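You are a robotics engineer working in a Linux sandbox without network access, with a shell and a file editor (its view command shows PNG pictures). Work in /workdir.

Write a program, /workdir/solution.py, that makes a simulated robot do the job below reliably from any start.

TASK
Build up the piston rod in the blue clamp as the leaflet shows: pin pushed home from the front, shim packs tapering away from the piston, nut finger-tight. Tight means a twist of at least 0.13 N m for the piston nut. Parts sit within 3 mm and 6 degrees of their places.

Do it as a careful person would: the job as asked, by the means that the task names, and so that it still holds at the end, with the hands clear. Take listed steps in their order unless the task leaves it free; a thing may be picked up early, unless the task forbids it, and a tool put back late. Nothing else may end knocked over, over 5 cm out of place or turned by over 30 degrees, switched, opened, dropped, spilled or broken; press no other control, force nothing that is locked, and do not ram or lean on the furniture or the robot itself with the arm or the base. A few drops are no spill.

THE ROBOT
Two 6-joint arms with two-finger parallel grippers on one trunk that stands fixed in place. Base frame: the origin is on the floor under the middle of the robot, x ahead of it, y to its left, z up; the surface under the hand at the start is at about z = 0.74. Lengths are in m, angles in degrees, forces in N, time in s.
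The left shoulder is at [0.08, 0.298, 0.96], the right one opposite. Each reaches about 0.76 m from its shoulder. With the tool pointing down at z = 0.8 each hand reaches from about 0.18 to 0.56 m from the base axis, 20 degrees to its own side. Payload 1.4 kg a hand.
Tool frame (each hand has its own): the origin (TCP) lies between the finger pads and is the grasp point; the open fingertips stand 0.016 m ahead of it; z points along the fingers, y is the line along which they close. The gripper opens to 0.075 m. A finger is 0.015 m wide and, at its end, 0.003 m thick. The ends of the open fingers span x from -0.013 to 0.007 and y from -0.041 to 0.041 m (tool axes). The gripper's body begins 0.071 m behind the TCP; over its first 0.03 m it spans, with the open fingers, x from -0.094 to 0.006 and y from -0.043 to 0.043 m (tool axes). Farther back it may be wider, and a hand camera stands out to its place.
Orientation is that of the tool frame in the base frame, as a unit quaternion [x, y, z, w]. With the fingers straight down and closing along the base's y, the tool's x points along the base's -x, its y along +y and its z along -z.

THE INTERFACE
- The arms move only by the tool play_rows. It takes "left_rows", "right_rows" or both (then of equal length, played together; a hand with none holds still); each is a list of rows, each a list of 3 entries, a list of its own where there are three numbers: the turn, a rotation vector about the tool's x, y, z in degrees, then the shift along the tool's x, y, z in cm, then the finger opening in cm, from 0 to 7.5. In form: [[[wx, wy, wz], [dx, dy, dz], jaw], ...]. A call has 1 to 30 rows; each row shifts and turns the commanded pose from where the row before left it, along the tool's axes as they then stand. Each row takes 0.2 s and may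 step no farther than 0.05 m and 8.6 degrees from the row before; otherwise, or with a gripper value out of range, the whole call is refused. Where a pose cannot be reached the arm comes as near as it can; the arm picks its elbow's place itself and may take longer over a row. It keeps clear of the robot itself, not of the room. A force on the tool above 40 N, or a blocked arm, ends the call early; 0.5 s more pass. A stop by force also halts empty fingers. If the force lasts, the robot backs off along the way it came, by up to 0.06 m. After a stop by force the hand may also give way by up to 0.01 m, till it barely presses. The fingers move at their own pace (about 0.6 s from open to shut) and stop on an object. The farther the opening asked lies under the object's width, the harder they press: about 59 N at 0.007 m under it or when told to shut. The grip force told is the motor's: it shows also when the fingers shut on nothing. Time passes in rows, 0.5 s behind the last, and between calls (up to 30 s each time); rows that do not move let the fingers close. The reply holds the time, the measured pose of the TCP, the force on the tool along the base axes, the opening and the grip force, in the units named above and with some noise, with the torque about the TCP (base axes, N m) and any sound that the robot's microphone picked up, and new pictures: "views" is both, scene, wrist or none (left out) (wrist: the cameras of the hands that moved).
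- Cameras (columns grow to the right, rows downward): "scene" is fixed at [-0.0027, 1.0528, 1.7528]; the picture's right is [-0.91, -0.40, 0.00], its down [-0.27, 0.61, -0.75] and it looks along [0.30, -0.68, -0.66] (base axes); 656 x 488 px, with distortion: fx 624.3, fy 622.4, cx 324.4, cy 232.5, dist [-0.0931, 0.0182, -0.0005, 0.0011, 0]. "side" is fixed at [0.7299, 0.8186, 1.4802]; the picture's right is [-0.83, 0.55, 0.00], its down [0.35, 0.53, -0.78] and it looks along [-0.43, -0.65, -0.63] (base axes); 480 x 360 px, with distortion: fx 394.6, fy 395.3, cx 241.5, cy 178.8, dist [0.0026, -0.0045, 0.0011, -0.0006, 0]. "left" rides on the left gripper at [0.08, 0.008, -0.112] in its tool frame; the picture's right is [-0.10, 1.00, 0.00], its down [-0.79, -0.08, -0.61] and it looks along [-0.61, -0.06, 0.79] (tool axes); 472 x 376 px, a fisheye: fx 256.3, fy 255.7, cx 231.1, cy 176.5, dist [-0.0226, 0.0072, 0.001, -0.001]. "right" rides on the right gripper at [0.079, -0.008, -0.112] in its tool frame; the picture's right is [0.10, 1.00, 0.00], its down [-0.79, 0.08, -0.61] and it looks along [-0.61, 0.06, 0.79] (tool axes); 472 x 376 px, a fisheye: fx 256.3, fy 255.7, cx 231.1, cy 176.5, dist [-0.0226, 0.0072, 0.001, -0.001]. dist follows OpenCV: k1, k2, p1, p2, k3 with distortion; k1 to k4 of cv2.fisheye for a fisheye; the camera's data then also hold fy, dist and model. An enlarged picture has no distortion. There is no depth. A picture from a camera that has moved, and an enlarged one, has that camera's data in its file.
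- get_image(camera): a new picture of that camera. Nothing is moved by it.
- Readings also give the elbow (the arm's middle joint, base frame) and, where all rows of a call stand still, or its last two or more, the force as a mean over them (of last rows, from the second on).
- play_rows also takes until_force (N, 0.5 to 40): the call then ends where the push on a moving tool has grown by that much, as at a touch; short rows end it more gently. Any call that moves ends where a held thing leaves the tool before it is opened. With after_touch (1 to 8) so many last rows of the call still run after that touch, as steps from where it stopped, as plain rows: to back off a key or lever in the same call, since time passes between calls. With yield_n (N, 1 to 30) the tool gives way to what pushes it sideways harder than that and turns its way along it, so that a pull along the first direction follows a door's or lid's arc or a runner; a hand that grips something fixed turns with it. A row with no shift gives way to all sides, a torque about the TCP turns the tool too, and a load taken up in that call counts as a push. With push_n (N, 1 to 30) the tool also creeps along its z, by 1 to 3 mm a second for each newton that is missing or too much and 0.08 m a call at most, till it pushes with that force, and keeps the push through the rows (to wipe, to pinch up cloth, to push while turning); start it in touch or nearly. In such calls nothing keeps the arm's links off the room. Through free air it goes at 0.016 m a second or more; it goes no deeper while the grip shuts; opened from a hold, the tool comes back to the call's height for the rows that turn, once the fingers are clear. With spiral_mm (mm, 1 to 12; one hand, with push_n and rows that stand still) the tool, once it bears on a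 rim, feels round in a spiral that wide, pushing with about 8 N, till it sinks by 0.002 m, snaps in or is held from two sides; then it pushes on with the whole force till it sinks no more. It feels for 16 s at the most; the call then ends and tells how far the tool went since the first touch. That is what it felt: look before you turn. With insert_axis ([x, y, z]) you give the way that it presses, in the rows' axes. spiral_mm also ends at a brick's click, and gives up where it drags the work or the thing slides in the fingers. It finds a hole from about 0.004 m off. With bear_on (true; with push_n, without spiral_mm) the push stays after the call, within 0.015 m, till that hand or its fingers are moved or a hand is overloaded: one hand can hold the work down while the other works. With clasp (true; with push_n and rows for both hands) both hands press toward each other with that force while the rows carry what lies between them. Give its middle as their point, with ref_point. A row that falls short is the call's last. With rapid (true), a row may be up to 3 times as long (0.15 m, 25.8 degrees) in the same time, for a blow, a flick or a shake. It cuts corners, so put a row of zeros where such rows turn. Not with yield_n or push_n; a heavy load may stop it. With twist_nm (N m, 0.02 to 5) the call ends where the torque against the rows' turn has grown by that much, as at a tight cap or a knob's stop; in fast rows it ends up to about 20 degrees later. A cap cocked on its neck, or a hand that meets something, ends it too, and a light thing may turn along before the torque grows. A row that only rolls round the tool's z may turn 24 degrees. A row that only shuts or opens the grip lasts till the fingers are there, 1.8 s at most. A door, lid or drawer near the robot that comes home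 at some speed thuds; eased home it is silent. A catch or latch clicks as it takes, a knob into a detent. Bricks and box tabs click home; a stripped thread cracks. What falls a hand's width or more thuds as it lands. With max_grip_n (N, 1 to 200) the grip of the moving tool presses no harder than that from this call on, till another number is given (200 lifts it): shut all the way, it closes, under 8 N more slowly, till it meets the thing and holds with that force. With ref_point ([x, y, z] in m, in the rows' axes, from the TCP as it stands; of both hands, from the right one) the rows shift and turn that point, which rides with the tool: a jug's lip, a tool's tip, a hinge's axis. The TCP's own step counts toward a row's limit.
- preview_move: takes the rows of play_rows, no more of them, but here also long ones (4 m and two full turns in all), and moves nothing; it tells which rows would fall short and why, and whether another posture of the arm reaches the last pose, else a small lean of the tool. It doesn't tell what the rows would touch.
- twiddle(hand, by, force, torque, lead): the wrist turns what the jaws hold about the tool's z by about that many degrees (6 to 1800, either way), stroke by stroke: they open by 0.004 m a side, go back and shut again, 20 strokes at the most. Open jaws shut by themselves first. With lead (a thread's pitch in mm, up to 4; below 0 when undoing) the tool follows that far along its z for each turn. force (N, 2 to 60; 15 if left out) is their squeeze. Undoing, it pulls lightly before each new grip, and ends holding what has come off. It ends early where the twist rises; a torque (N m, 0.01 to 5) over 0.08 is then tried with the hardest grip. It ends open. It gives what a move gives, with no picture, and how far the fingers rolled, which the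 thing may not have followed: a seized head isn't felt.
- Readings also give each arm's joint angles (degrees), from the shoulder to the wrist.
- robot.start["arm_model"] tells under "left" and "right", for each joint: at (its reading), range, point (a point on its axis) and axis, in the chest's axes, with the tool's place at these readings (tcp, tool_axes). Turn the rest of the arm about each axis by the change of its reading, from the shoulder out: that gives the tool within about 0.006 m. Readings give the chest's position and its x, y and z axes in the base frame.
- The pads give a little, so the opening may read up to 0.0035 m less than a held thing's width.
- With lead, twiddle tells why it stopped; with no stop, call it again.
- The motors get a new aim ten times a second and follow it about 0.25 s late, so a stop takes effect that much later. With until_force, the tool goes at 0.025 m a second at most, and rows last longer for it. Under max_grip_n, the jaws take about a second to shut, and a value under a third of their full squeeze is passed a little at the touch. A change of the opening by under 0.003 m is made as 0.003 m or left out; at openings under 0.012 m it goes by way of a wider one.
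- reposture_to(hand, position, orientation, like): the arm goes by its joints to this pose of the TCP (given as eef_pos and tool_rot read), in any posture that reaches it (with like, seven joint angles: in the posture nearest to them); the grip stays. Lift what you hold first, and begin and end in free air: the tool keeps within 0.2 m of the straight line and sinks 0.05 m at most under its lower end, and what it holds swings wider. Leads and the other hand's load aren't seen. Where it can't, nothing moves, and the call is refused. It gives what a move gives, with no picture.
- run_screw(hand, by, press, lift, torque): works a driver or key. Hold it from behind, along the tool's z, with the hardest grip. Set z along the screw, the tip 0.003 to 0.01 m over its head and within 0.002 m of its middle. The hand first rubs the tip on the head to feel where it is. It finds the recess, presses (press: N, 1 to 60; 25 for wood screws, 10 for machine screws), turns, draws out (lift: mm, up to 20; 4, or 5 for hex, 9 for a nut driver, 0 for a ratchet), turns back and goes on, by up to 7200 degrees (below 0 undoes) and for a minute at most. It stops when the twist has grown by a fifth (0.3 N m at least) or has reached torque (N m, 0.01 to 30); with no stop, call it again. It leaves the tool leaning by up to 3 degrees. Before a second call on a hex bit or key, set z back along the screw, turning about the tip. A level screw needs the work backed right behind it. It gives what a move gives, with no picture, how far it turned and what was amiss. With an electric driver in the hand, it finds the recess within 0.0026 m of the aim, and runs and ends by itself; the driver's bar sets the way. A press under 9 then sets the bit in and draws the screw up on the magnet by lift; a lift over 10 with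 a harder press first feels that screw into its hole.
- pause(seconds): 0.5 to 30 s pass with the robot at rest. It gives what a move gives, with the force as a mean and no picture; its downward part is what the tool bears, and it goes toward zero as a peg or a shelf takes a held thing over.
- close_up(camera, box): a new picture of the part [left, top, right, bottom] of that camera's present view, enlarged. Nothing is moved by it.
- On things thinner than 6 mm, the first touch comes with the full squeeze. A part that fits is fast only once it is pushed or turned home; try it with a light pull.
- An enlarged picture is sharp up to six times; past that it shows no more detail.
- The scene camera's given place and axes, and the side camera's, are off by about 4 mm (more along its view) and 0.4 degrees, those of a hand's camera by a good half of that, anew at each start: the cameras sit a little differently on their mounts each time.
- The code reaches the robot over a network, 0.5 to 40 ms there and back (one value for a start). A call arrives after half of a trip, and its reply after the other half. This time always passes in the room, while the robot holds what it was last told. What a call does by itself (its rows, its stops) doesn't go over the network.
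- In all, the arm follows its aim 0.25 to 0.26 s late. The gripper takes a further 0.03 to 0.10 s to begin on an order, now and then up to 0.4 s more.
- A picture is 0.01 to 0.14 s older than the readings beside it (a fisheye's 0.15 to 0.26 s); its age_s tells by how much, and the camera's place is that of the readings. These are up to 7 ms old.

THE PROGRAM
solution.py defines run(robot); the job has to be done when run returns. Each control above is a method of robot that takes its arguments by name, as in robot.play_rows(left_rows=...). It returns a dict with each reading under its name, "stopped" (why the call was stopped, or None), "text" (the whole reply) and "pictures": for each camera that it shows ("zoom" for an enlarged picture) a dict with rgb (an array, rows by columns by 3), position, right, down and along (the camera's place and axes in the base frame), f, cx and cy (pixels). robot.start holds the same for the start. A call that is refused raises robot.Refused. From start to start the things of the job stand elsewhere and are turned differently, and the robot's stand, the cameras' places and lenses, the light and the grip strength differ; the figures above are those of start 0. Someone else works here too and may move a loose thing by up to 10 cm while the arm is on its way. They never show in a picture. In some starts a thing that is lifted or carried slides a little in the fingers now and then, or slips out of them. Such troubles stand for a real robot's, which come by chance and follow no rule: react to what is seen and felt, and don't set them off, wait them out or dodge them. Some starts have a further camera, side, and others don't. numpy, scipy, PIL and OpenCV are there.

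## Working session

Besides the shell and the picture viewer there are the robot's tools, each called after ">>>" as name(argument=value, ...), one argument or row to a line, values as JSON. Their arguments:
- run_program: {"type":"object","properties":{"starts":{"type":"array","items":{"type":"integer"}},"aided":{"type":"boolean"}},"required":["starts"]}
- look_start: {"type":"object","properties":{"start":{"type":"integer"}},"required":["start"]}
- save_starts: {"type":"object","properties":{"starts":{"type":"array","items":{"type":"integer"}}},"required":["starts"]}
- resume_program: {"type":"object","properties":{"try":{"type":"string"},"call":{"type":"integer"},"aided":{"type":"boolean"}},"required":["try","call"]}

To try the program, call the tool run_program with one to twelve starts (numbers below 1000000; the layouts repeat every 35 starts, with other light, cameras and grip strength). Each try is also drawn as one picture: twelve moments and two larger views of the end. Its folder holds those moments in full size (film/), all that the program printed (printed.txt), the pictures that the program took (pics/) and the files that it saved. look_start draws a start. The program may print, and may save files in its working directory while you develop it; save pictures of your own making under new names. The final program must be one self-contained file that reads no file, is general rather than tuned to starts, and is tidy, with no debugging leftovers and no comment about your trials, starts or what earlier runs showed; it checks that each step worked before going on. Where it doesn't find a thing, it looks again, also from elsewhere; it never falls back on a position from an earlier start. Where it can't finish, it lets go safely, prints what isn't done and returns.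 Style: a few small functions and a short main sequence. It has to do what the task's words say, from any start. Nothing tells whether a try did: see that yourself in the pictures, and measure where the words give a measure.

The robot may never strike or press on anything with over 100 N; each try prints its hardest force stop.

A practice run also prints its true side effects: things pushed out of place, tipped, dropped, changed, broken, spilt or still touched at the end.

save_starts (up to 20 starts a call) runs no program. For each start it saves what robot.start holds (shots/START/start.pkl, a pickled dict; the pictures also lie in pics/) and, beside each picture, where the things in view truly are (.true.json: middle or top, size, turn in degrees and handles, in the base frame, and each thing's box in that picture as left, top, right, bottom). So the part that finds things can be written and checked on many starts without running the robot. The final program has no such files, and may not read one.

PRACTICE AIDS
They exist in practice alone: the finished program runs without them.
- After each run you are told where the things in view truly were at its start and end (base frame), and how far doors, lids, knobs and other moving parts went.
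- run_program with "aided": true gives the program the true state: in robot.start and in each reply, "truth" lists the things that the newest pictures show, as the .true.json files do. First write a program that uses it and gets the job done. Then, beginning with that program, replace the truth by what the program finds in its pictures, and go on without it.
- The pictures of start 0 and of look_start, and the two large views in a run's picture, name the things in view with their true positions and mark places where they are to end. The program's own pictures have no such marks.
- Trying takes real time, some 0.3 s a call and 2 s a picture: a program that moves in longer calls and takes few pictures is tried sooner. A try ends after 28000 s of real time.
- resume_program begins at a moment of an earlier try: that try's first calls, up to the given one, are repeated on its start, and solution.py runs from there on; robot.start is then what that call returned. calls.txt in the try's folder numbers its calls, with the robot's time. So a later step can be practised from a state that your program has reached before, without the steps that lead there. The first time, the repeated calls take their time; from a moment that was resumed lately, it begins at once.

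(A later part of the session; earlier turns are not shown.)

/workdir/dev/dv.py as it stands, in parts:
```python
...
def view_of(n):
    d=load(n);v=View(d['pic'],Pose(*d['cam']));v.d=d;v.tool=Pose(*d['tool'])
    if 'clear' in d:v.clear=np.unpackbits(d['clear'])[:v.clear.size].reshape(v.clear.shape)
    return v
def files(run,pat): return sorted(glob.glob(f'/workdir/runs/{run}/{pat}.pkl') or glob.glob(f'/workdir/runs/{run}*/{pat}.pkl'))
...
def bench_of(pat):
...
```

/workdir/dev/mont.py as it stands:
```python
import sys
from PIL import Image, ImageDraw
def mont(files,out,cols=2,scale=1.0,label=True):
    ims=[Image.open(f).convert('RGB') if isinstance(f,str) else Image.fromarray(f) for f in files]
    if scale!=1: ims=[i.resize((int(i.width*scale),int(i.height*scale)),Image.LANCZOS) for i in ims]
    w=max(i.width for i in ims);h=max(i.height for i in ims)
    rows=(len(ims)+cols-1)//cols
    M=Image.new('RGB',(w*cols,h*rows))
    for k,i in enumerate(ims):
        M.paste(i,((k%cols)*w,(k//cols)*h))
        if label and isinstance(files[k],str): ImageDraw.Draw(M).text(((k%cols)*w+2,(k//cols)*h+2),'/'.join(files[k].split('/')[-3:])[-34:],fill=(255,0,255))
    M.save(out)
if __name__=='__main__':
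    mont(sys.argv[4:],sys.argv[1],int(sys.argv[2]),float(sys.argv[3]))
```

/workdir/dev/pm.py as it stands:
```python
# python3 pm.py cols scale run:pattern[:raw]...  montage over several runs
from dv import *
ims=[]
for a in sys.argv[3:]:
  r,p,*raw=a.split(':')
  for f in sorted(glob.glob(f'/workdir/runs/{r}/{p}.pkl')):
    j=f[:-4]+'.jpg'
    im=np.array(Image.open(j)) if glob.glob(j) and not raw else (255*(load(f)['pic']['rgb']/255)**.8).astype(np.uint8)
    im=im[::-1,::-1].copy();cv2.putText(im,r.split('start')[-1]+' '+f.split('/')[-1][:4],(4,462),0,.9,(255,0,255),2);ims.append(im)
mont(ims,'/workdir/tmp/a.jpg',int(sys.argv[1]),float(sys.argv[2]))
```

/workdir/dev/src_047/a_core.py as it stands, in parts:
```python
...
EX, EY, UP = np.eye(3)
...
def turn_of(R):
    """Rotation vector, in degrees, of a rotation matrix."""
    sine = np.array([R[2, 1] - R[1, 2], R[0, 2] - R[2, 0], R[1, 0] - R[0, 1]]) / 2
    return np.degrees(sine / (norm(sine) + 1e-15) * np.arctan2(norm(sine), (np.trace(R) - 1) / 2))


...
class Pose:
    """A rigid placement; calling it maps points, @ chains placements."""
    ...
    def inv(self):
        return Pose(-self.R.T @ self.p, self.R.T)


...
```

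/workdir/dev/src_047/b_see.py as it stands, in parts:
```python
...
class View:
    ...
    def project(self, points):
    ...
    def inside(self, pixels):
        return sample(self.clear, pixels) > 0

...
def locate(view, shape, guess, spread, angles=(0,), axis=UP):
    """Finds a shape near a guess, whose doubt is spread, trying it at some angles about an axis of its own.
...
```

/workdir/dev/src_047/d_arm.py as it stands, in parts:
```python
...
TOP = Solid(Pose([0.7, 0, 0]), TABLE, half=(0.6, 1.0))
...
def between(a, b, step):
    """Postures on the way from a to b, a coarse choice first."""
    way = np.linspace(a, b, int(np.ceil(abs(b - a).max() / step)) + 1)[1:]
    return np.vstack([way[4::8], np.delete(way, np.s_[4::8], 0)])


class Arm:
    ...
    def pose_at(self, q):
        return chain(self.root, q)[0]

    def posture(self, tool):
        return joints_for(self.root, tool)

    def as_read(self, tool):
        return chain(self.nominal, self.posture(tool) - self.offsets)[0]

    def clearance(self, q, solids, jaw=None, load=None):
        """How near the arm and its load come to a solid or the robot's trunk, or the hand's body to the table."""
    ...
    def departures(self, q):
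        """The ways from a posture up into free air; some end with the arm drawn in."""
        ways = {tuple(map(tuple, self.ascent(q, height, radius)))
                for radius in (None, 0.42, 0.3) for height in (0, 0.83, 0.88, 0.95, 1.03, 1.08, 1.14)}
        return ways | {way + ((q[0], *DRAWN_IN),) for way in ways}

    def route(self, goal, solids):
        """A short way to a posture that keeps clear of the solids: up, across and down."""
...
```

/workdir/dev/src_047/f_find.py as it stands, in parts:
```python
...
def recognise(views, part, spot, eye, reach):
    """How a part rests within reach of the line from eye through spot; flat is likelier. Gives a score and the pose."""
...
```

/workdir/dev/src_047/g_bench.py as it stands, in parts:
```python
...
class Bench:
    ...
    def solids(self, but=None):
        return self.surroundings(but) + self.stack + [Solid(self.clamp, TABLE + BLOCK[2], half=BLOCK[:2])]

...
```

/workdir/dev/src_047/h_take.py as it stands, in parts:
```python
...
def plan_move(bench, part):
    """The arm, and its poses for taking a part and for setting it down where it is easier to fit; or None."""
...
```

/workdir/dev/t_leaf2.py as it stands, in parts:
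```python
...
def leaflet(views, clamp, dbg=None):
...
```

View /workdir/tmp/a.jpg

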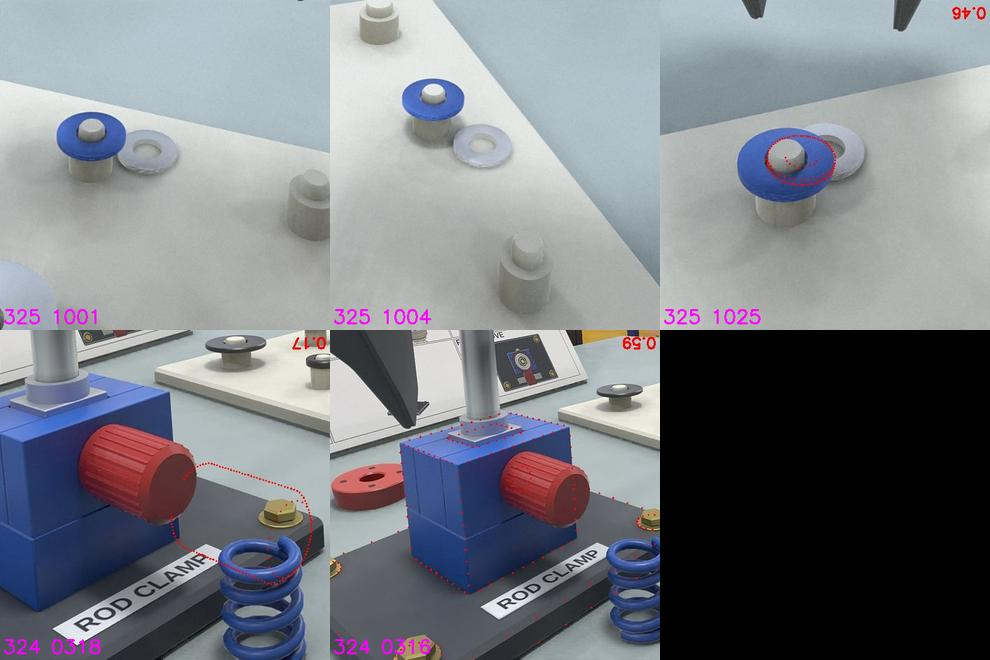

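```bash
cd /workdir/dev; sed -n '/== stop plate 1/,/== large blue shims 0/p' ../runs/047_start324/log.txt | cut -c1-200; cat > t_pinat.py <<'E'
from dv import *
b=bench_of('047_start324/state_seek*.pk');ims=[]
home=b.clamp@b.pin.home
for f in files('047_start324','*_tile')+files('047_start324','*_near'):
    n=int(f.split('/')[-1][:4])
    if n<318:continue
    v=view_of(f);px=v.project(home([[-.015,0,0]]))
    if v.inside(px[None])[0,0] and 40<px[0,0]<430 and 40<px[0,1]<430:
        c,s=locate(v,clamp_shape,b.clamp,[.7,.7,1,.004,.004,.002])
        P,sh=max((locate(v,b.pin.fitted,c@b.pin.home@Pose(EX*-g),[.5]*3+[.003,.0004,.0004]) for g in(0,.006)),key=lambda r:r[1])
        print(n,round(s,2),round(sh,2),((c@b.pin.home).inv(P.p)*1e3).round(1))
E
python3 t_pinat.py | sort -n | awk '$2>.5&&$3>.6'
```

```text
== stop plate 1 #884 t=1271 real=2694 cpu=411
survey #932 t=1315 real=2770 cpu=431 missing [] {}
 truth [0.503, 0.03, 0.742] 0 [0.74, 0.744]
STASH seek932 #932 t=1315 real=2770 cpu=431
  look left 0.24 35 -75
  look right 0.32 35 25
 seek [0.497  0.0216 0.75  ] 2 score 0.94 (array([0.5028, 0.0302, 0.7421]), 'tilt 0') #939 t=1350 real=2813 cpu=439
 move stop plate left lean 45 45 [-24.  49.  95.   2. -31.  38.] [ 27.  25. 150. -40.   2.  -2.] [0.5009 0.0359 0.7583] [0.371  0.4668 0.7583]
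 sight [-0.8 -0.  -1.7][ 0.2 -0.9  0.2] 0.97 col 0.3
 sight [ 0.9 -1.2 -0.1][-0.1  0.1  0.1] 0.91 col 0.7
 grip #973 err [-2.2 -2.5 -1.1] rot [-0.6  0.1 -0.8] F [2.9 1.6 1.9] w 0.0288 24.6
 down #989 err [ 5.2  2.9 -0.8] rot [ 0.2 -0.5 -0. ] F [ 0.4  0.7 -0.1] w 0.0288 24.6
 plan left lean 45 45 [ 28.  25. 150. -40.  -0.   0.] [-36.   9. 100.  26.  -0.  -0.] [0.3712 0.4671 0.7583] [0.4262 0.0352 0.9953]
 sight [ 8.9  1.  -1.1][ 0.7 -0.   4. ] 0.96 col 0.0
 sight [-1.  -0.6  0.2][ 0.1 -0.  -1. ] 0.87 col 0.6
 grip #1005 err [ 0.1  2.1 -1.9] rot [ 1.8 -2.  -0.2] F [ 0.  -0.1  3.8] w 0.0288 23.8
 in hand [ 1.2  0.  -0.5][-0.1 -0.7  0.5] 0.97
 mark [-0.3 -0.3  0. ][-0.  -0.2 -0. ] 0.88 
 in hand [-0.1  0.1  0.1][-0.  -0.   0.6] 0.97
 mark [0.2 0.5 0.3][-0.  -0.1 -0. ] 0.98 
 hover #1025 err [0.  0.5 2.5] rot [0.1 0.  0.2] F [ 0.9 -0.4 -0.4] w 0.0288 23.8
 slid left 0.2 #1034 err [  1.2   0.1 -40.4] rot [-0.4 -0.5  0.4] F [ 0.3 -0.1  1.4] w 0.0288 24.4
 seat [-0.4 -0.6 -0.3][-0.1 -0.2  0.7] 0.92
DONE stop plate #1038 t=1459 real=2963 cpu=452
== large blue shims 0 #1038 t=1459 real=2963 cpu=452
357 0.88 0.96 [ 0.5 -0.3  0.3]
360 0.79 0.98 [ 0.9 -0.3  0.2]
367 0.84 0.99 [ 1.3 -0.3 -0.2]
490 0.83 0.97 [-4.8  0.5 -0.2]
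493 0.77 0.99 [-4.5  0.7 -0.3]
500 0.82 1.0 [-4.8  0.3  0.2]
591 0.81 0.98 [-4.8  0.5 -0.2]
594 0.76 0.99 [-4.5  0.6 -0.2]
601 0.81 0.99 [-4.9  0.3  0.3]
620 0.65 0.82 [-4.6  0.8 -0.5]
623 0.72 0.74 [-4.5  0.3 -0.6]
722 0.84 0.97 [-4.8  0.4 -0.2]
725 0.71 0.99 [-4.5  0.6 -0.2]
732 0.83 1.0 [-4.8  0.3  0.2]
781 0.85 0.97 [-4.8  0.5 -0.3]
784 0.72 0.99 [-4.4  0.6 -0.3]
791 0.84 1.0 [-4.8  0.3  0.2]
906 0.87 0.98 [-4.9  0.5 -0.2]
909 0.75 0.99 [-4.5  0.6 -0.2]
916 0.82 1.0 [-4.8  0.3  0.2]
1076 0.83 0.98 [-4.7  0.5 -0.3]
1079 0.77 0.99 [-4.4  0.6 -0.3]
1086 0.83 0.99 [-4.8  0.3  0.3]
```

```bash
cd /workdir/dev; sed -n '/== bump rubber 1/,/== end cover 1/p' ../runs/047_start324/log.txt | cut -c1-200; awk -F'[# ]' '$2>=450 && $2<=468' ../runs/047_start324/verbose.txt | cut -c1-170
```

```text
== bump rubber 1 #335 t=447 real=1047 cpu=145
survey #383 t=491 real=1232 cpu=173 missing [] {}
 truth [0.298, 0.007, 0.755] 0 [0.74, 0.77]
STASH seek383 #383 t=491 real=1232 cpu=173
  look left 0.24 35 0
  look right 0.24 35 0
 seek [0.295  0.0099 0.75  ] 2 score 0.91 (array([0.2965, 0.0066, 0.755 ]), 'tilt 0') #390 t=530 real=1351 cpu=193
 plan right lean 45 45 [ 49.  28. 142. -34.   9.  -9.] [42. 18. 89. 28.  0. -0.] [0.2938 0.0013 0.7614] [0.4261 0.0258 0.9983]
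 sight [ 0.8  1.  -1.2][ 0.1 -0.3  1.2] 0.96 col 1.4
 sight [-0.9 -0.7  0.4][ 0.1 -0.2 -2.1] 0.88 col 2.2
 grip #409 err [ 0.7 -0.4  0.7] rot [ 0.2 -0.2  0.1] F [-0.8 -0.4  0.1] w 0.0341 5.9
 narrow [-0.5 -0.   0.3][ 0.   0.1 -5.2] 0.71 wide [-0.2  0.   0.1][-0.2  1.2  1.3] 0.72
 in hand [-0.5 -0.   0.3][ 0.   0.1 -5.2] 0.71
 mark [ 1.7 -1.5 -0.6][0.1 0.  0. ] 0.83 
 narrow [ 0.1  0.1 -0. ][-0.2 -0.   5.7] 0.74 wide [-1.1 -0.  -0.5][-0.6  4.4 -0.6] 0.72
 in hand [ 0.1  0.1 -0. ][-0.2 -0.   5.7] 0.74
 mark [-0.3  0.5  0. ][ 0.3 -0.3  0. ] 0.84 
 hover #428 err [-0.3 -0.5  2.3] rot [ 0.1 -0.3  0.1] F [ 0.1  0.7 -0.4] w 0.0341 6.1
 slid left -2.0 #432 err [ -0.4  -0.4 -10. ] rot [ 0.1 -0.3  0. ] F [0.2 0.7 0.1] w 0.0344 7.6
 hover #435 err [-0.1 -0.2  1.5] rot [ 0.2 -0.2  0.1] F [-1.2  0.2 -0.4] w 0.0353 10.6
 slid left 0.1 #446 err [ -1.3   0.2 -69.9] rot [ 0.4 -0.3  0.1] F [ 0.  -0.3  1. ] w 0.0353 10.4
 seat [-1.4  0.  -0.1][-0.4  0.3 -1.1] 0.84
DONE bump rubber #450 t=610 real=1444 cpu=196
== end cover 0 #450 t=610 real=1444 cpu=196
 plan left lean 45 45 [-22.  59.  76.  11. -31.  37.] [-36.   9. 100.  26.  -0.  -0.] [0.558  0.0287 0.7582] [0.4258 0.0333 0.9952]
 sight [-3.   0.3 -1.5][ 0.6 -0.4 -0.7] 0.9 col 1.0
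 sight [-1.4 -0.2  0.3][0.1 0.1 1.2] 0.92 col 2.7
 grip #463 err [-0.6  0.5 -1.2] rot [-0.2 -0.3 -0. ] F [-0.4 -0.3 -0.4] w 0.0446 24.6
 DROP at row 7 of 11
 dropped near [0.4249, 0.0312, 1.058]
  !#468 play_rows {} STOP injected: the held thing left the tool ['heard: thud']
TROUBLE it slipped out of the fingers #468 t=634 real=1471 cpu=198
== end cover 1 #468 t=634 real=1471 cpu=198
#450 r bumprubber_seat cmd [-29.9 -26.5  40. ] went [-28.2 -27.   35.7] lead [-2.2 -0.9 -0.7] F [1.  1.5 0.1] w 0.048 0.1 T [ 0.01  0.   -0.03]
#451 r bumprubber_seat cmd [-175.3 -422.2  108.6] went [-177.6 -421.9  104.4] lead [ 0.1 -1.2  3.5] F [1.2 0.8 0.7] w 0.048 0.1 T [-0.03  0.02 -0.06]
#452 l bumprubber_seat cmd [ 337.5 -395.9 -229.3] went [ 338.2 -392.7 -223.6] lead [ 4.1 -4.3 -4. ] F [ 0.5 -1.5 -0.3] w 0.0639 0.1 T [0.06 0.02 0.04]
#455 l endcover_sight cmd [  3.8   0.2 -32.4] went [  4.9   0.5 -32.6] lead [ 3.6 -3.1 -4. ] F [-2.1  0.   1. ] w 0.0639 0.1 T [0.03 0.02 0.02]
#456 l endcover_sight cmd [ -1.   -0.4 -13.1] went [  1.6  -2.6 -10.2] lead [ 1.  -0.9 -6.9] F [ 3.1 -0.5 -0.9] w 0.0639 0.0 T [ 0.    0.02 -0.04]
#457 l endcover_sight cmd [-2.6  2.2 -2.9] went [-3.1  2.2 -4.1] lead [ 1.5 -0.8 -5.7] F [-2.9  1.   1.2] w 0.0639 0.0 T [-0.03  0.    0.  ]
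#460 l endcover_sight cmd [-0.8  0.4  0.9] went [0.  0.  0.1] lead [ 0.1 -1.3 -5.3] F [-0.1  0.1  0.5] w 0.0639 0.1 T [-0.01  0.01 -0.01]
#461 l endcover_sight cmd [-0.8  0.4  0.8] went [-0.2  0.   0.2] lead [-0.4 -0.9 -4.7] F [ 1.4 -1.2  0.5] w 0.0639 0.2 T [-0.02  0.03 -0.03]
#462 l endcover_sight cmd [-0.6  0.4  0.6] went [-0.9  0.5 -0.4] lead [-0.1 -1.  -3.6] F [ 0.6 -0.8  0.3] w 0.0639 0.1 T [-0.01  0.03 -0.01]
#463 l endcover_sight cmd [0. 0. 0.] went [-0.3  0.4 -0.2] lead [ 0.2 -1.4 -3.4] F [-0.4 -0.3 -0.4] w 0.0446 24.6 T [-0.01 -0.05  0.  ]
#464 l endcover_sight cmd [-0.  0.  5.] went [-2.8  1.7  0.6] lead [ 3.  -3.1  1. ] F [-2.6  0.  -0.1] w 0.0446 23.9 T [ 0.03 -0.05  0.  ]
#465 l endcover_sight cmd [ 2.8 -1.7  5. ] went [ 0.  -0.6  2.5] lead [ 5.8 -4.2  3.5] F [-1.4  1.2  0.1] w 0.0446 23.4 T [-0.03  0.   -0.02]
#466 l endcover_sight cmd [ 2.8 -1.1  2.9] went [ 3.2 -1.8  2.8] lead [ 5.3 -3.5  3.6] F [ 2.3 -2.1 -0.8] w 0.0446 23.4 T [-0.01  0.02 -0.01]
#467 l endcover_sight cmd [ 0.  0. 30.] went [ 0.   0.9 29.1] lead [ 5.3 -4.4  4.5] F [ 0.   0.  -1.3] w 0.0446 23.5 T [-0.02  0.    0.  ]
```

```bash
cd /workdir/dev; ls ../runs/047_start330 | tail -22 | head -12; tail -5 ../runs/047_start330/verbose.txt | cut -c1-170; cat > t_330.py <<'E'
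from dv import *
b=bench_of('047_start330/state_seek529.pk')
p=b.loose[0];print(p.name,b.clamp.p,b.leaflet.p,turn_of(b.leaflet.R))
vs=[view_of(f) for f in files('047_start330','053*_near')]
s,P=recognise(vs,p,np.array([0.5665,0.0818,0.75]),vs[0].pose.p*0+[.45,.08,1.13],.016);print(s,P(p.middle))
p.pose=P;p.astray=True;p.on_stand=False
arm,tool,put=plan_move(b,p);print(arm.name,arm.posture(tool).round(),arm.posture(put).round(),tool.p,put.p)
arm.part,arm.held=p,tool.inv@p.pose;arm.jaw=0;arm.width=.039
arm.read=arm.as_read(tool+UP*.035);arm.aim=arm.read
S=b.solids(p)+[TOP]
for t in(tool+UP*.035,put+UP*.04):
    q=arm.posture(t);print([(k,round(arm.clearance(q,[s]),4)) for k,s in enumerate(S) if arm.clearance(q,[s])<.03],len(S))
    for w in sorted(arm.departures(q),key=len):
        c=[round(min(arm.clearance(x,S) for x in between(np.array(a),np.array(c),2.)),3) for a,c in zip(w,w[1:]) if a!=c]
        print('  ',arm.pose_at(np.array(w[-1])).p.round(2),[float(x) for x in c])
try:print(arm.route(arm.posture(put+UP*.04),S))
except Trouble as t:print(t)
pickle.dump((tool.p,tool.R,put.p,put.R,P.p,P.R),open('/tmp/330.pk','wb'))
E
python3 t_330.py | cut -c1-150 | awk 'NR<4 || !s[$0]++' | head -70
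```

```text
0522_tile.pkl
0525_tile.pkl
0528_tile.pkl
0532_near.jpg
0532_near.pkl
0536_near.jpg
0536_near.pkl
0540_sealhead_sight.jpg
0540_sealhead_sight.pkl
0545_sealhead_sight.jpg
0545_sealhead_sight.pkl
calls.txt
#553 l sealhead_sight cmd [-0.  0.  5.] went [-0.7  0.1  0.7] lead [-4.6  3.5 -2. ] F [ 0.8 -1.  -0.9] w 0.0392 21.5 T [-0.03 -0.02 -0.02]
#554 l sealhead_sight cmd [ 0.7 -0.1  5.1] went [-2.7  1.5  0.5] lead [-1.2  1.9  2.6] F [ 0.9  0.1 -1.8] w 0.0392 21.6 T [-0.01 -0.01  0.02]
#555 l sealhead_sight cmd [ 3.4 -1.6  4.8] went [ 2.7 -2.4  5.7] lead [-0.6  2.7  1.7] F [ 2.8 -1.5 -1.1] w 0.0392 21.0 T [0.   0.06 0.  ]
#556 l sealhead_sight cmd [ 0.  0. 30.] went [-1.3  1.2 27.3] lead [0.7 1.5 4.4] F [ 0.2  0.1 -1.3] w 0.0392 21.3 T [0.01 0.   0.  ]
#557 l sealhead_sight cmd [-346.4  356.5  224.6] went [-345.2  357.1  227.3] lead [-0.5  0.9  1.7] F [0.2 0.3 0.1] w 0.0392 22.1 T [ 0.04 -0.03  0.01]
seal head [0.3695 0.0822 0.74  ] [0.5945 0.1482 0.74  ] [0. 0. 0.]
0.6733556717868735 [0.5828 0.0749 0.7604]
left [-27.  51.  89.  -3.  17. -17.] [-50.  44. 104.  -7.  24. -26.] [0.5768 0.0752 0.7692] [ 0.4236 -0.0562  0.7692]
[(1, np.float64(-0.0004)), (2, np.float64(0.0246)), (36, np.float64(0.0001)), (38, np.float64(0.0262)), (39, np.float64(0.0286))] 41
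   [0.58 0.08 0.8 ] []
   [0.27 0.19 1.05] [-0.007]
   [0.58 0.08 0.88] [-0.001]
   [0.58 0.08 0.83] [-0.0]
   [0.58 0.08 0.95] [-0.001, 0.022]
   [0.45 0.13 0.8 ] [-0.03, -0.034]
   [0.45 0.13 0.83] [-0.03, -0.034]
   [0.27 0.19 1.05] [-0.0, -0.003]
   [0.27 0.19 1.05] [-0.001, 0.001]
   [0.45 0.13 0.88] [-0.026, -0.033]
   [0.27 0.19 1.05] [-0.001, 0.022, 0.017]
   [0.45 0.13 0.95] [-0.016, -0.018, 0.009]
   [0.58 0.08 1.03] [-0.001, 0.024, 0.038]
   [0.27 0.19 1.05] [-0.026, -0.033, -0.014]
   [0.27 0.19 1.05] [-0.03, -0.034, -0.026]
   [0.34 0.18 0.95] [-0.026, -0.033, -0.018, 0.02]
   [0.45 0.13 1.08] [-0.01, -0.006, 0.002, 0.053]
   [0.34 0.18 0.83] [-0.03, -0.034, -0.027, 0.015]
   [0.34 0.18 0.88] [-0.029, -0.034, -0.027, 0.021]
   [0.27 0.19 1.05] [-0.001, 0.024, 0.038, 0.063]
   [0.45 0.13 1.03] [-0.01, -0.006, 0.003, 0.032]
   [0.54 0.09 1.08] [-0.003, 0.017, 0.017, 0.051]
   [0.27 0.19 1.05] [-0.016, -0.018, 0.009, 0.019]
   [0.34 0.18 0.8 ] [-0.03, -0.034, -0.028, 0.012]
   [0.48 0.11 1.14] [-0.007, -0.0, -0.002, 0.047, 0.126]
   [0.27 0.19 1.05] [-0.01, -0.006, 0.003, 0.032, 0.047]
   [0.34 0.18 1.03] [-0.019, -0.021, 0.001, 0.013, 0.039]
   [0.27 0.19 1.05] [-0.03, -0.034, -0.027, 0.015, 0.016]
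   [0.27 0.19 1.05] [-0.01, -0.006, 0.002, 0.053, 0.106]
   [0.27 0.19 1.05] [-0.03, -0.034, -0.028, 0.012, 0.015]
   [0.27 0.19 1.05] [-0.003, 0.017, 0.017, 0.051, 0.099]
   [0.34 0.18 1.08] [-0.016, -0.017, 0.015, 0.027, 0.046]
   [0.27 0.19 1.05] [-0.026, -0.033, -0.018, 0.02, 0.044]
   [0.27 0.19 1.05] [-0.029, -0.034, -0.027, 0.021, 0.036]
   [0.45 0.13 1.14] [-0.008, -0.005, -0.002, 0.047, 0.148]
   [0.27 0.19 1.05] [-0.008, -0.005, -0.002, 0.047, 0.148, 0.106]
   [0.27 0.19 1.05] [-0.007, -0.0, -0.002, 0.047, 0.126, 0.106]
   [0.27 0.19 1.05] [-0.016, -0.017, 0.015, 0.027, 0.046, 0.104]
   [0.27 0.19 1.05] [-0.019, -0.021, 0.001, 0.013, 0.039, 0.065]
   [0.34 0.18 1.14] [-0.012, -0.013, 0.009, 0.039, 0.05, 0.115]
   [0.27 0.19 1.05] [-0.012, -0.013, 0.009, 0.039, 0.05, 0.115, 0.106]
[(36, np.float64(0.0208))] 41
   [ 0.42 -0.06  0.81] []
   [ 0.42 -0.06  0.88] [0.021]
   [0.21 0.12 1.05] [0.019]
   [ 0.42 -0.06  0.83] [0.021]
   [0.21 0.12 1.05] [0.021, 0.027]
   [0.36 0.   0.88] [0.02, 0.023]
   [0.36 0.   0.81] [0.02, 0.017]
   [ 0.42 -0.06  0.95] [0.021, 0.026]
   [0.21 0.12 1.05] [0.021, 0.019]
   [0.36 0.   0.83] [0.02, 0.023]
   [ 0.42 -0.06  1.03] [0.021, 0.03, 0.064]
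   [0.36 0.   0.95] [0.02, 0.021, 0.025]
   [0.28 0.09 0.88] [0.02, 0.004, 0.005]
   [0.21 0.12 1.05] [0.021, 0.026, 0.041]
   [0.21 0.12 1.05] [0.02, 0.023, 0.025]
   [0.36 0.   1.03] [0.02, 0.024, 0.041]
   [0.21 0.12 1.05] [0.02, 0.017, 0.022]
   [0.28 0.09 0.81] [0.02, 0.0, -0.034]
   [0.28 0.09 0.83] [0.02, 0.0, -0.017]
   [0.21 0.12 1.05] [0.02, 0.0, -0.017, -0.011]
   [0.28 0.09 1.03] [0.02, 0.021, 0.021, 0.032]
   [0.21 0.12 1.05] [0.02, 0.004, 0.005, 0.04]
   [0.21 0.12 1.05] [0.02, 0.021, 0.025, 0.03]
   [0.21 0.12 1.05] [0.021, 0.03, 0.064, 0.077]
```

```bash
cd /workdir/dev; sed -n '/== rod 1/,/DONE rod/p' ../runs/047_start331/log.txt | grep -v '  look' | cut -c1-190 | head -60
```

```text
== rod 1 #127 t=165 real=458 cpu=66
survey #175 t=206 real=659 cpu=116 missing [] {}
 truth [0.604, 0.245, 0.748] 91 [0.736, 0.761]
STASH seek175 #175 t=206 real=659 cpu=116
 seek [0.5929 0.3318 0.75  ] 2 score 0.52 (array([0.5908, 0.345 , 0.7693]), 'tilt 88') #181 t=245 real=790 cpu=137
 seek [0.5929 0.3318 0.75  ] 2 score 0.75 (array([0.6059, 0.3283, 0.7639]), 'tilt 96') #181 t=245 real=882 cpu=156
 drag left lean 20 [-9. 61. 56. 43.  1. 46.] [0.6109 0.251  0.7945] [-0.0752 -0.0274  0.    ]
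 sight [15.7  3.1  3.3][ 0.9 -2.5 -2.8] 0.57 col 0.0
 pressed #192 err [ 4.  -0.3 -9.5] rot [-0.3 -1.1 -0.2] F [1.2 0.3 0.1] w 0.0 39.8
 dragged #193 err [ -0.7   0.2 -15.2] rot [-0.3  0.1 -0. ] F [ 0.2  0.6 -0.6] w 0.0 40.5
 sight [-17.3   4.5  -3.6][-2.1  2.6  6.3] 0.29 col 0.0
 sight [-1.5 23.6 -7.1][ 4.3 -1.8 -1.1] 0.58 col 0.0
 drag left lean 20 [-9. 59. 64. 37.  1. 46.] [0.5984 0.2465 0.7792] [-0.0752 -0.0274  0.    ]
 sight [ 1.1  2.7 -0.4][1.6 1.3 4.7] 0.74 col 0.0
 pressed #207 err [  3.   -1.2 -10.1] rot [-0.4 -0.4 -0.1] F [-0.2  0.4  0.9] w 0.0 41.3
 dragged #208 err [ -1.4   1.5 -19.2] rot [-0.5  0.8 -0.2] F [1.4 0.5 0.4] w 0.0 40.4
 sight [-8.4  7.  -5.8][-0.5 -1.9 -1.3] 0.34 col 0.0
 sight [ -1.   21.6 -11.1][-1.7 -0.7  1. ] 0.77 col 0.0
 drag left lean 20 [-10.  58.  66.  36.   1.  46.] [0.593  0.2463 0.7789] [-0.0752 -0.0274  0.    ]
 sight [ 1.4  1.  -0.1][-0.3  0.6 -1. ] 0.74 col 0.0
 pressed #222 err [ 4.9 -0.7 -9.2] rot [-0.1 -2.1 -0. ] F [0.1 0.5 1.2] w 0.0 40.4
 dragged #223 err [ -4.3   1.3 -19.6] rot [-0.1  0.4 -0. ] F [ 1.4  0.6 -0.8] w 0.0 40.5
 sight [-8.6 12.3 -5.9][ 0.9 -2.  -1.5] 0.29 col 0.0
 sight [ -0.6  27.9 -10.7][-1.9  1.4 -6.8] 0.76 col 0.0
 drag left lean 20 [-9. 58. 65. 36.  1. 46.] [0.5956 0.2465 0.7787] [-0.0752 -0.0274  0.    ]
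 sight [3.1 2.5 0. ][ 2.6 -3.1  6.5] 0.82 col 0.0
 pressed #238 err [ 2.3 -0.7 -9. ] rot [ 0.1 -1.2 -0.1] F [0.2 0.3 0.1] w 0.0 40.8
 dragged #239 err [ -3.6   0.4 -17.6] rot [-0.1  0.4 -0.2] F [ 0.7 -0.1  0. ] w 0.0 40.4
 sight [-4.8 13.4 -6.8][-1.3 -0.   8.3] 0.3 col 0.0
 sight [-3.3 26.5 -9.9][-0.9  0.8 -0.3] 0.8 col 0.0
 drag left lean 20 [-10.  58.  67.  35.   1.  46.] [0.5917 0.2454 0.7781] [-0.0752 -0.0274  0.    ]
 sight [ 0.9  0.7 -0.1][-0.4  0.7 -0.8] 0.74 col 0.0
 pressed #254 err [ 5.6 -0.7 -9.9] rot [-0.  -2.5  0.1] F [ 1.9 -0.1  0.2] w 0.0 40.2
 dragged #255 err [ -7.1   1.2 -19.9] rot [-0.1  0.4 -0. ] F [ 0.5 -0.2 -0.9] w 0.0 40.4
 sight [-14.4  23.5  -7.6][-0.4 -2.1  2.6] 0.31 col 0.0
 sight [-0.2 28.6 -9.8][-0.5 -0.2 -7.3] 0.66 col 0.0
 drag left lean 20 [-10.  58.  67.  35.   1.  46.] [0.5923 0.2449 0.7774] [-0.0752 -0.0274  0.    ]
 sight [ 3.2  1.9 -0.1][ 0.9 -1.3  9. ] 0.8 col 0.0
 pressed #270 err [  4.6  -0.2 -10.3] rot [-0.1 -2.5  0.3] F [ 0.4  0.6 -0.7] w 0.0 41.2
 dragged #271 err [ -3.6   1.6 -17.6] rot [ 0.1 -0.4  0.2] F [ 1.7 -0.3 -0.1] w 0.0 41.3
 sight [-16.6  17.6 -11. ][-1.8  2.1  5.4] 0.22 col 0.0
 sight [-5.6 14.6 -8.1][-4.2  4.   2.1] 0.58 col 0.0
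TROUBLE it could not be brought to hand #276 t=403 real=1068 cpu=192
== rod 2 #276 t=403 real=1068 cpu=192
survey #324 t=446 real=1316 cpu=241 missing [] {'pin': [0.494, 0.322, 0.772]}
 truth [0.577, 0.24, 0.748] 91 [0.736, 0.761]
STASH seek324 #324 t=446 real=1316 cpu=241
 seek [0.47   0.3533 0.75  ] 2 score 0.44 (array([0.4808, 0.3405, 0.7667]), 'tilt 83') #330 t=483 real=1424 cpu=257
 seek [0.47   0.3533 0.75  ] 2 score 0.41 (array([0.5122, 0.4533, 0.7526]), 'tilt 83') #330 t=483 real=1466 cpu=273
 seek [0.4472 0.303  0.75  ] 2 score 0.48 (array([0.4502, 0.3077, 0.7509]), 'tilt 91') #336 t=519 real=1534 cpu=288
 seek [0.4472 0.303  0.75  ] 2 score 0.46 (array([0.4522, 0.3124, 0.75  ]), 'tilt 88') #336 t=519 real=1576 cpu=306
 seek [0.4934 0.4451 0.75  ] 2 score 0.45 (array([0.5255, 0.4137, 0.7569]), 'tilt 83') #342 t=555 real=1637 cpu=320
 seek [0.4934 0.4451 0.75  ] 2 score 0.44 (array([0.484 , 0.3436, 0.751 ]), 'tilt 87') #342 t=555 real=1729 cpu=339
 seek [0.5763 0.4175 0.75  ] 2 score 0.45 (array([0.5747, 0.3427, 0.7498]), 'tilt 89') #348 t=592 real=1807 cpu=355
 seek [0.5763 0.4175 0.75  ] 2 score 0.54 (array([0.542 , 0.4301, 0.7525]), 'tilt 89') #348 t=592 real=1877 cpu=375
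 seek [0.52   0.4163 0.75  ] 2 score 0.56 (array([0.5508, 0.4097, 0.7577]), 'tilt 94') #354 t=628 real=1938 cpu=391
 seek [0.52   0.4163 0.75  ] 2 score 0.53 (array([0.5243, 0.4214, 0.7581]), 'tilt 80') #354 t=628 real=2008 cpu=409
 seek [0.5847 0.2112 0.75  ] 2 score 0.83 (array([0.5807, 0.3212, 0.7513]), 'tilt 92') #360 t=664 real=2051 cpu=424
 move rod left lean 15 15 [ -2.  72.  40.  66. -15.  82.] [-51.  66.  52.  50.  -9.  38.] [0.5844 0.2811 0.7609] [ 0.3911 -0.104   0.7609]
 sight [ 2.9 -2.1  2.7][ 0.   2.1 -0.8] 0.89 col 0.0
```

```bash
cd /workdir/dev; sed -n '/== rod 0/,/DONE rod/p' ../runs/047_start323/log.txt | grep -v '  look' | cut -c1-190 | head -50
```

```text
== rod 0 #102 t=109 real=415 cpu=62
 plan left lean 57 57 [  6.  24. 137. -38.   0.  -0.] [-41.  30. 110. -16.  15. -10.] [0.4926 0.3419 0.8234] [ 0.474  -0.0206  0.8734]
 sight [-1.1 -1.  -2.5][ 0.8 -1.3  1.4] 0.69 col 0.0
 sight [-0.1  0.4  0.4][ 0.4  0.8 -0.1] 0.6 col 0.0
 grip #111 err [ 0.2  0.3 -0.2] rot [ 0.2 -0.2  0.1] F [0.  0.3 0.7] w 0.0133 58.8
 narrow [-0.7  0.  -0.3][-0.1 -0.4 -0.4] 0.7 wide [-2.1  0.5  0.3][-0.7  0.2 -1.1] 0.6
 in hand [-0.7  0.  -0.3][-0.1 -0.4 -0.4] 0.7
 draw short -21.3
  !#125 play_rows {} STOP stopped in row 10 (left hand): the held thing left the tool; the commanded pose is now the measured one ['heard: thud']
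TROUBLE it slipped out of the fingers #125 t=161 real=458 cpu=64
== rod 1 #125 t=161 real=458 cpu=64
survey #173 t=205 real=767 cpu=116 missing [] {}
 truth [0.455, 0.034, 0.76] 88 [0.74, 0.779]
STASH seek173 #173 t=205 real=767 cpu=116
 seek [0.47   0.0183 0.75  ] 2 score 0.73 (array([0.4854, 0.1037, 0.7594]), 'tilt 91') #180 t=247 real=883 cpu=133
 move rod right lean 30 30 [ 39.  56.  72.  26.  15. -28.] [ 37.  30. 122.  23. -30.  81.] [0.471  0.0616 0.769 ] [ 0.3569 -0.1322  0.7596]
 sight [-0.1 -4.   2.7][-3.2  1.1 -1.3] 0.5 col 0.0
 sight [-1.6 -0.3  0.2][ 0.5 -0.2  1.4] 0.34 col 0.0
 grip #198 err [0.4 0.  0.8] rot [0.1 0.2 0.1] F [-1.   1.4  1.2] w 0.0129 58.6
 down #217 err [ 2.7 -0.9  1.4] rot [-0.1 -0.7  0.1] F [-0.7  0.7 -1.8] w 0.0129 59.4
 plan right lean -27 63 [ 50.  38. 121.  24. -27. -84.] [ 25.  24. 123. -27.  27. -15.] [ 0.3546 -0.1299  0.7583] [ 0.4764 -0.0307  0.8725]
 sight [11.1  0.9 -1.6][ 3.5 -3.8 -3.5] 0.3 col 0.0
TROUBLE it is no longer where it was #222 t=318 real=958 cpu=140
== rod 2 #222 t=318 real=958 cpu=140
survey #270 t=364 real=1066 cpu=184 missing [] {}
 truth [0.339, -0.112, 0.749] 92 [0.733, 0.765]
STASH seek270 #270 t=364 real=1066 cpu=184
 seek [ 0.4017 -0.1725  0.75  ] 2 score 0.76 (array([ 0.2829, -0.0631,  0.7493]), 'tilt 90') #277 t=407 real=1170 cpu=200
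 plan right lean -33 57 [ 18.  48. 106.  42.  29.  59.] [ 20.  37.  91.  25.  53. -58.] [ 0.3166 -0.0979  0.7572] [ 0.4812 -0.0317  0.8734]
 sight [11.2  0.5 10.4][-3.1 -1.3  2.4] 0.31 col 0.0
TROUBLE it is no longer where it was #281 t=429 real=1189 cpu=201
== rod 3 #281 t=429 real=1189 cpu=201
survey #329 t=472 real=1419 cpu=246 missing [] {}
 truth [0.339, -0.112, 0.749] 92 [0.733, 0.765]
STASH seek329 #329 t=472 real=1419 cpu=246
 seek [ 0.2746 -0.0452  0.75  ] 2 score 0.79 (array([ 0.3828, -0.1693,  0.7529]), 'tilt 91') #336 t=514 real=1486 cpu=260
 plan right lean -33 58 [ 52.  41. 118.  27. -32. -77.] [ 20.  35.  95.  19.  52. -53.] [ 0.3505 -0.1332  0.7606] [ 0.4808 -0.032   0.8733]
 sight [-4.9 -4.9 -4.1][ 7.3  1.2 -4. ] 0.77 col 0.0
 sight [-0.4  0.1 -0.4][-2.5  0.5  0.9] 0.73 col 0.0
 grip #356 err [-2.3 -3.5  5.7] rot [ 1.5  1.7 -1. ] F [-5.2  2.5  9. ] w 0.0133 58.9
 in hand [-0.6 -2.8  0.5][-0.9  0.3  0.5] 0.8
 narrow [-0.3  0.5  0.5][1.8 0.3 0.9] 0.75 wide [-0.3  1.1  1.3][6.5 0.5 1.1] 0.77
 in hand [-0.3  0.5  0.5][1.8 0.3 0.9] 0.75
 mark [1.6 2.9 1.6][ 0.9 -0.4 -0.3] 0.77 
 in hand [-0.1 -0.1  0.4][ 1.5 -0.   0.5] 0.86
 mark [-1.4 -0.4 -0.3][ 0.3  0.3 -0.1] 0.7 
 hover #391 err [-0.1  0.5  1.9] rot [ 0.1 -0.7 -0.2] F [-1.6 -0.1 -3.4] w 0.0133 59.0
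 slid left 0.4 #400 err [ -0.3  -0.7 -26.6] rot [-0.1 -0.3 -0.1] F [-0.6 -1.4  0. ] w 0.0133 58.4
 mark [-0.3 -0.2 -0.7][ 0.8 -0.4 -0.3] 0.72 
 seat [-0.1 -0.1  0.2][ 0.3 -0.2  3. ] 0.91
```

```bash
cd /workdir/dev; python3 pm.py 4 .6 '047_start323:018[0-9]_rod_sight' '047_start323:0222_*' '047_start323:027[3-7]_near:raw' '047_start323:0281_*' '047_start323:034[0-9]_rod_sight' '047_start331:0199_*' '047_start331:0201_*' '047_start331:0181_near:raw'
```

```text
(no output)
```

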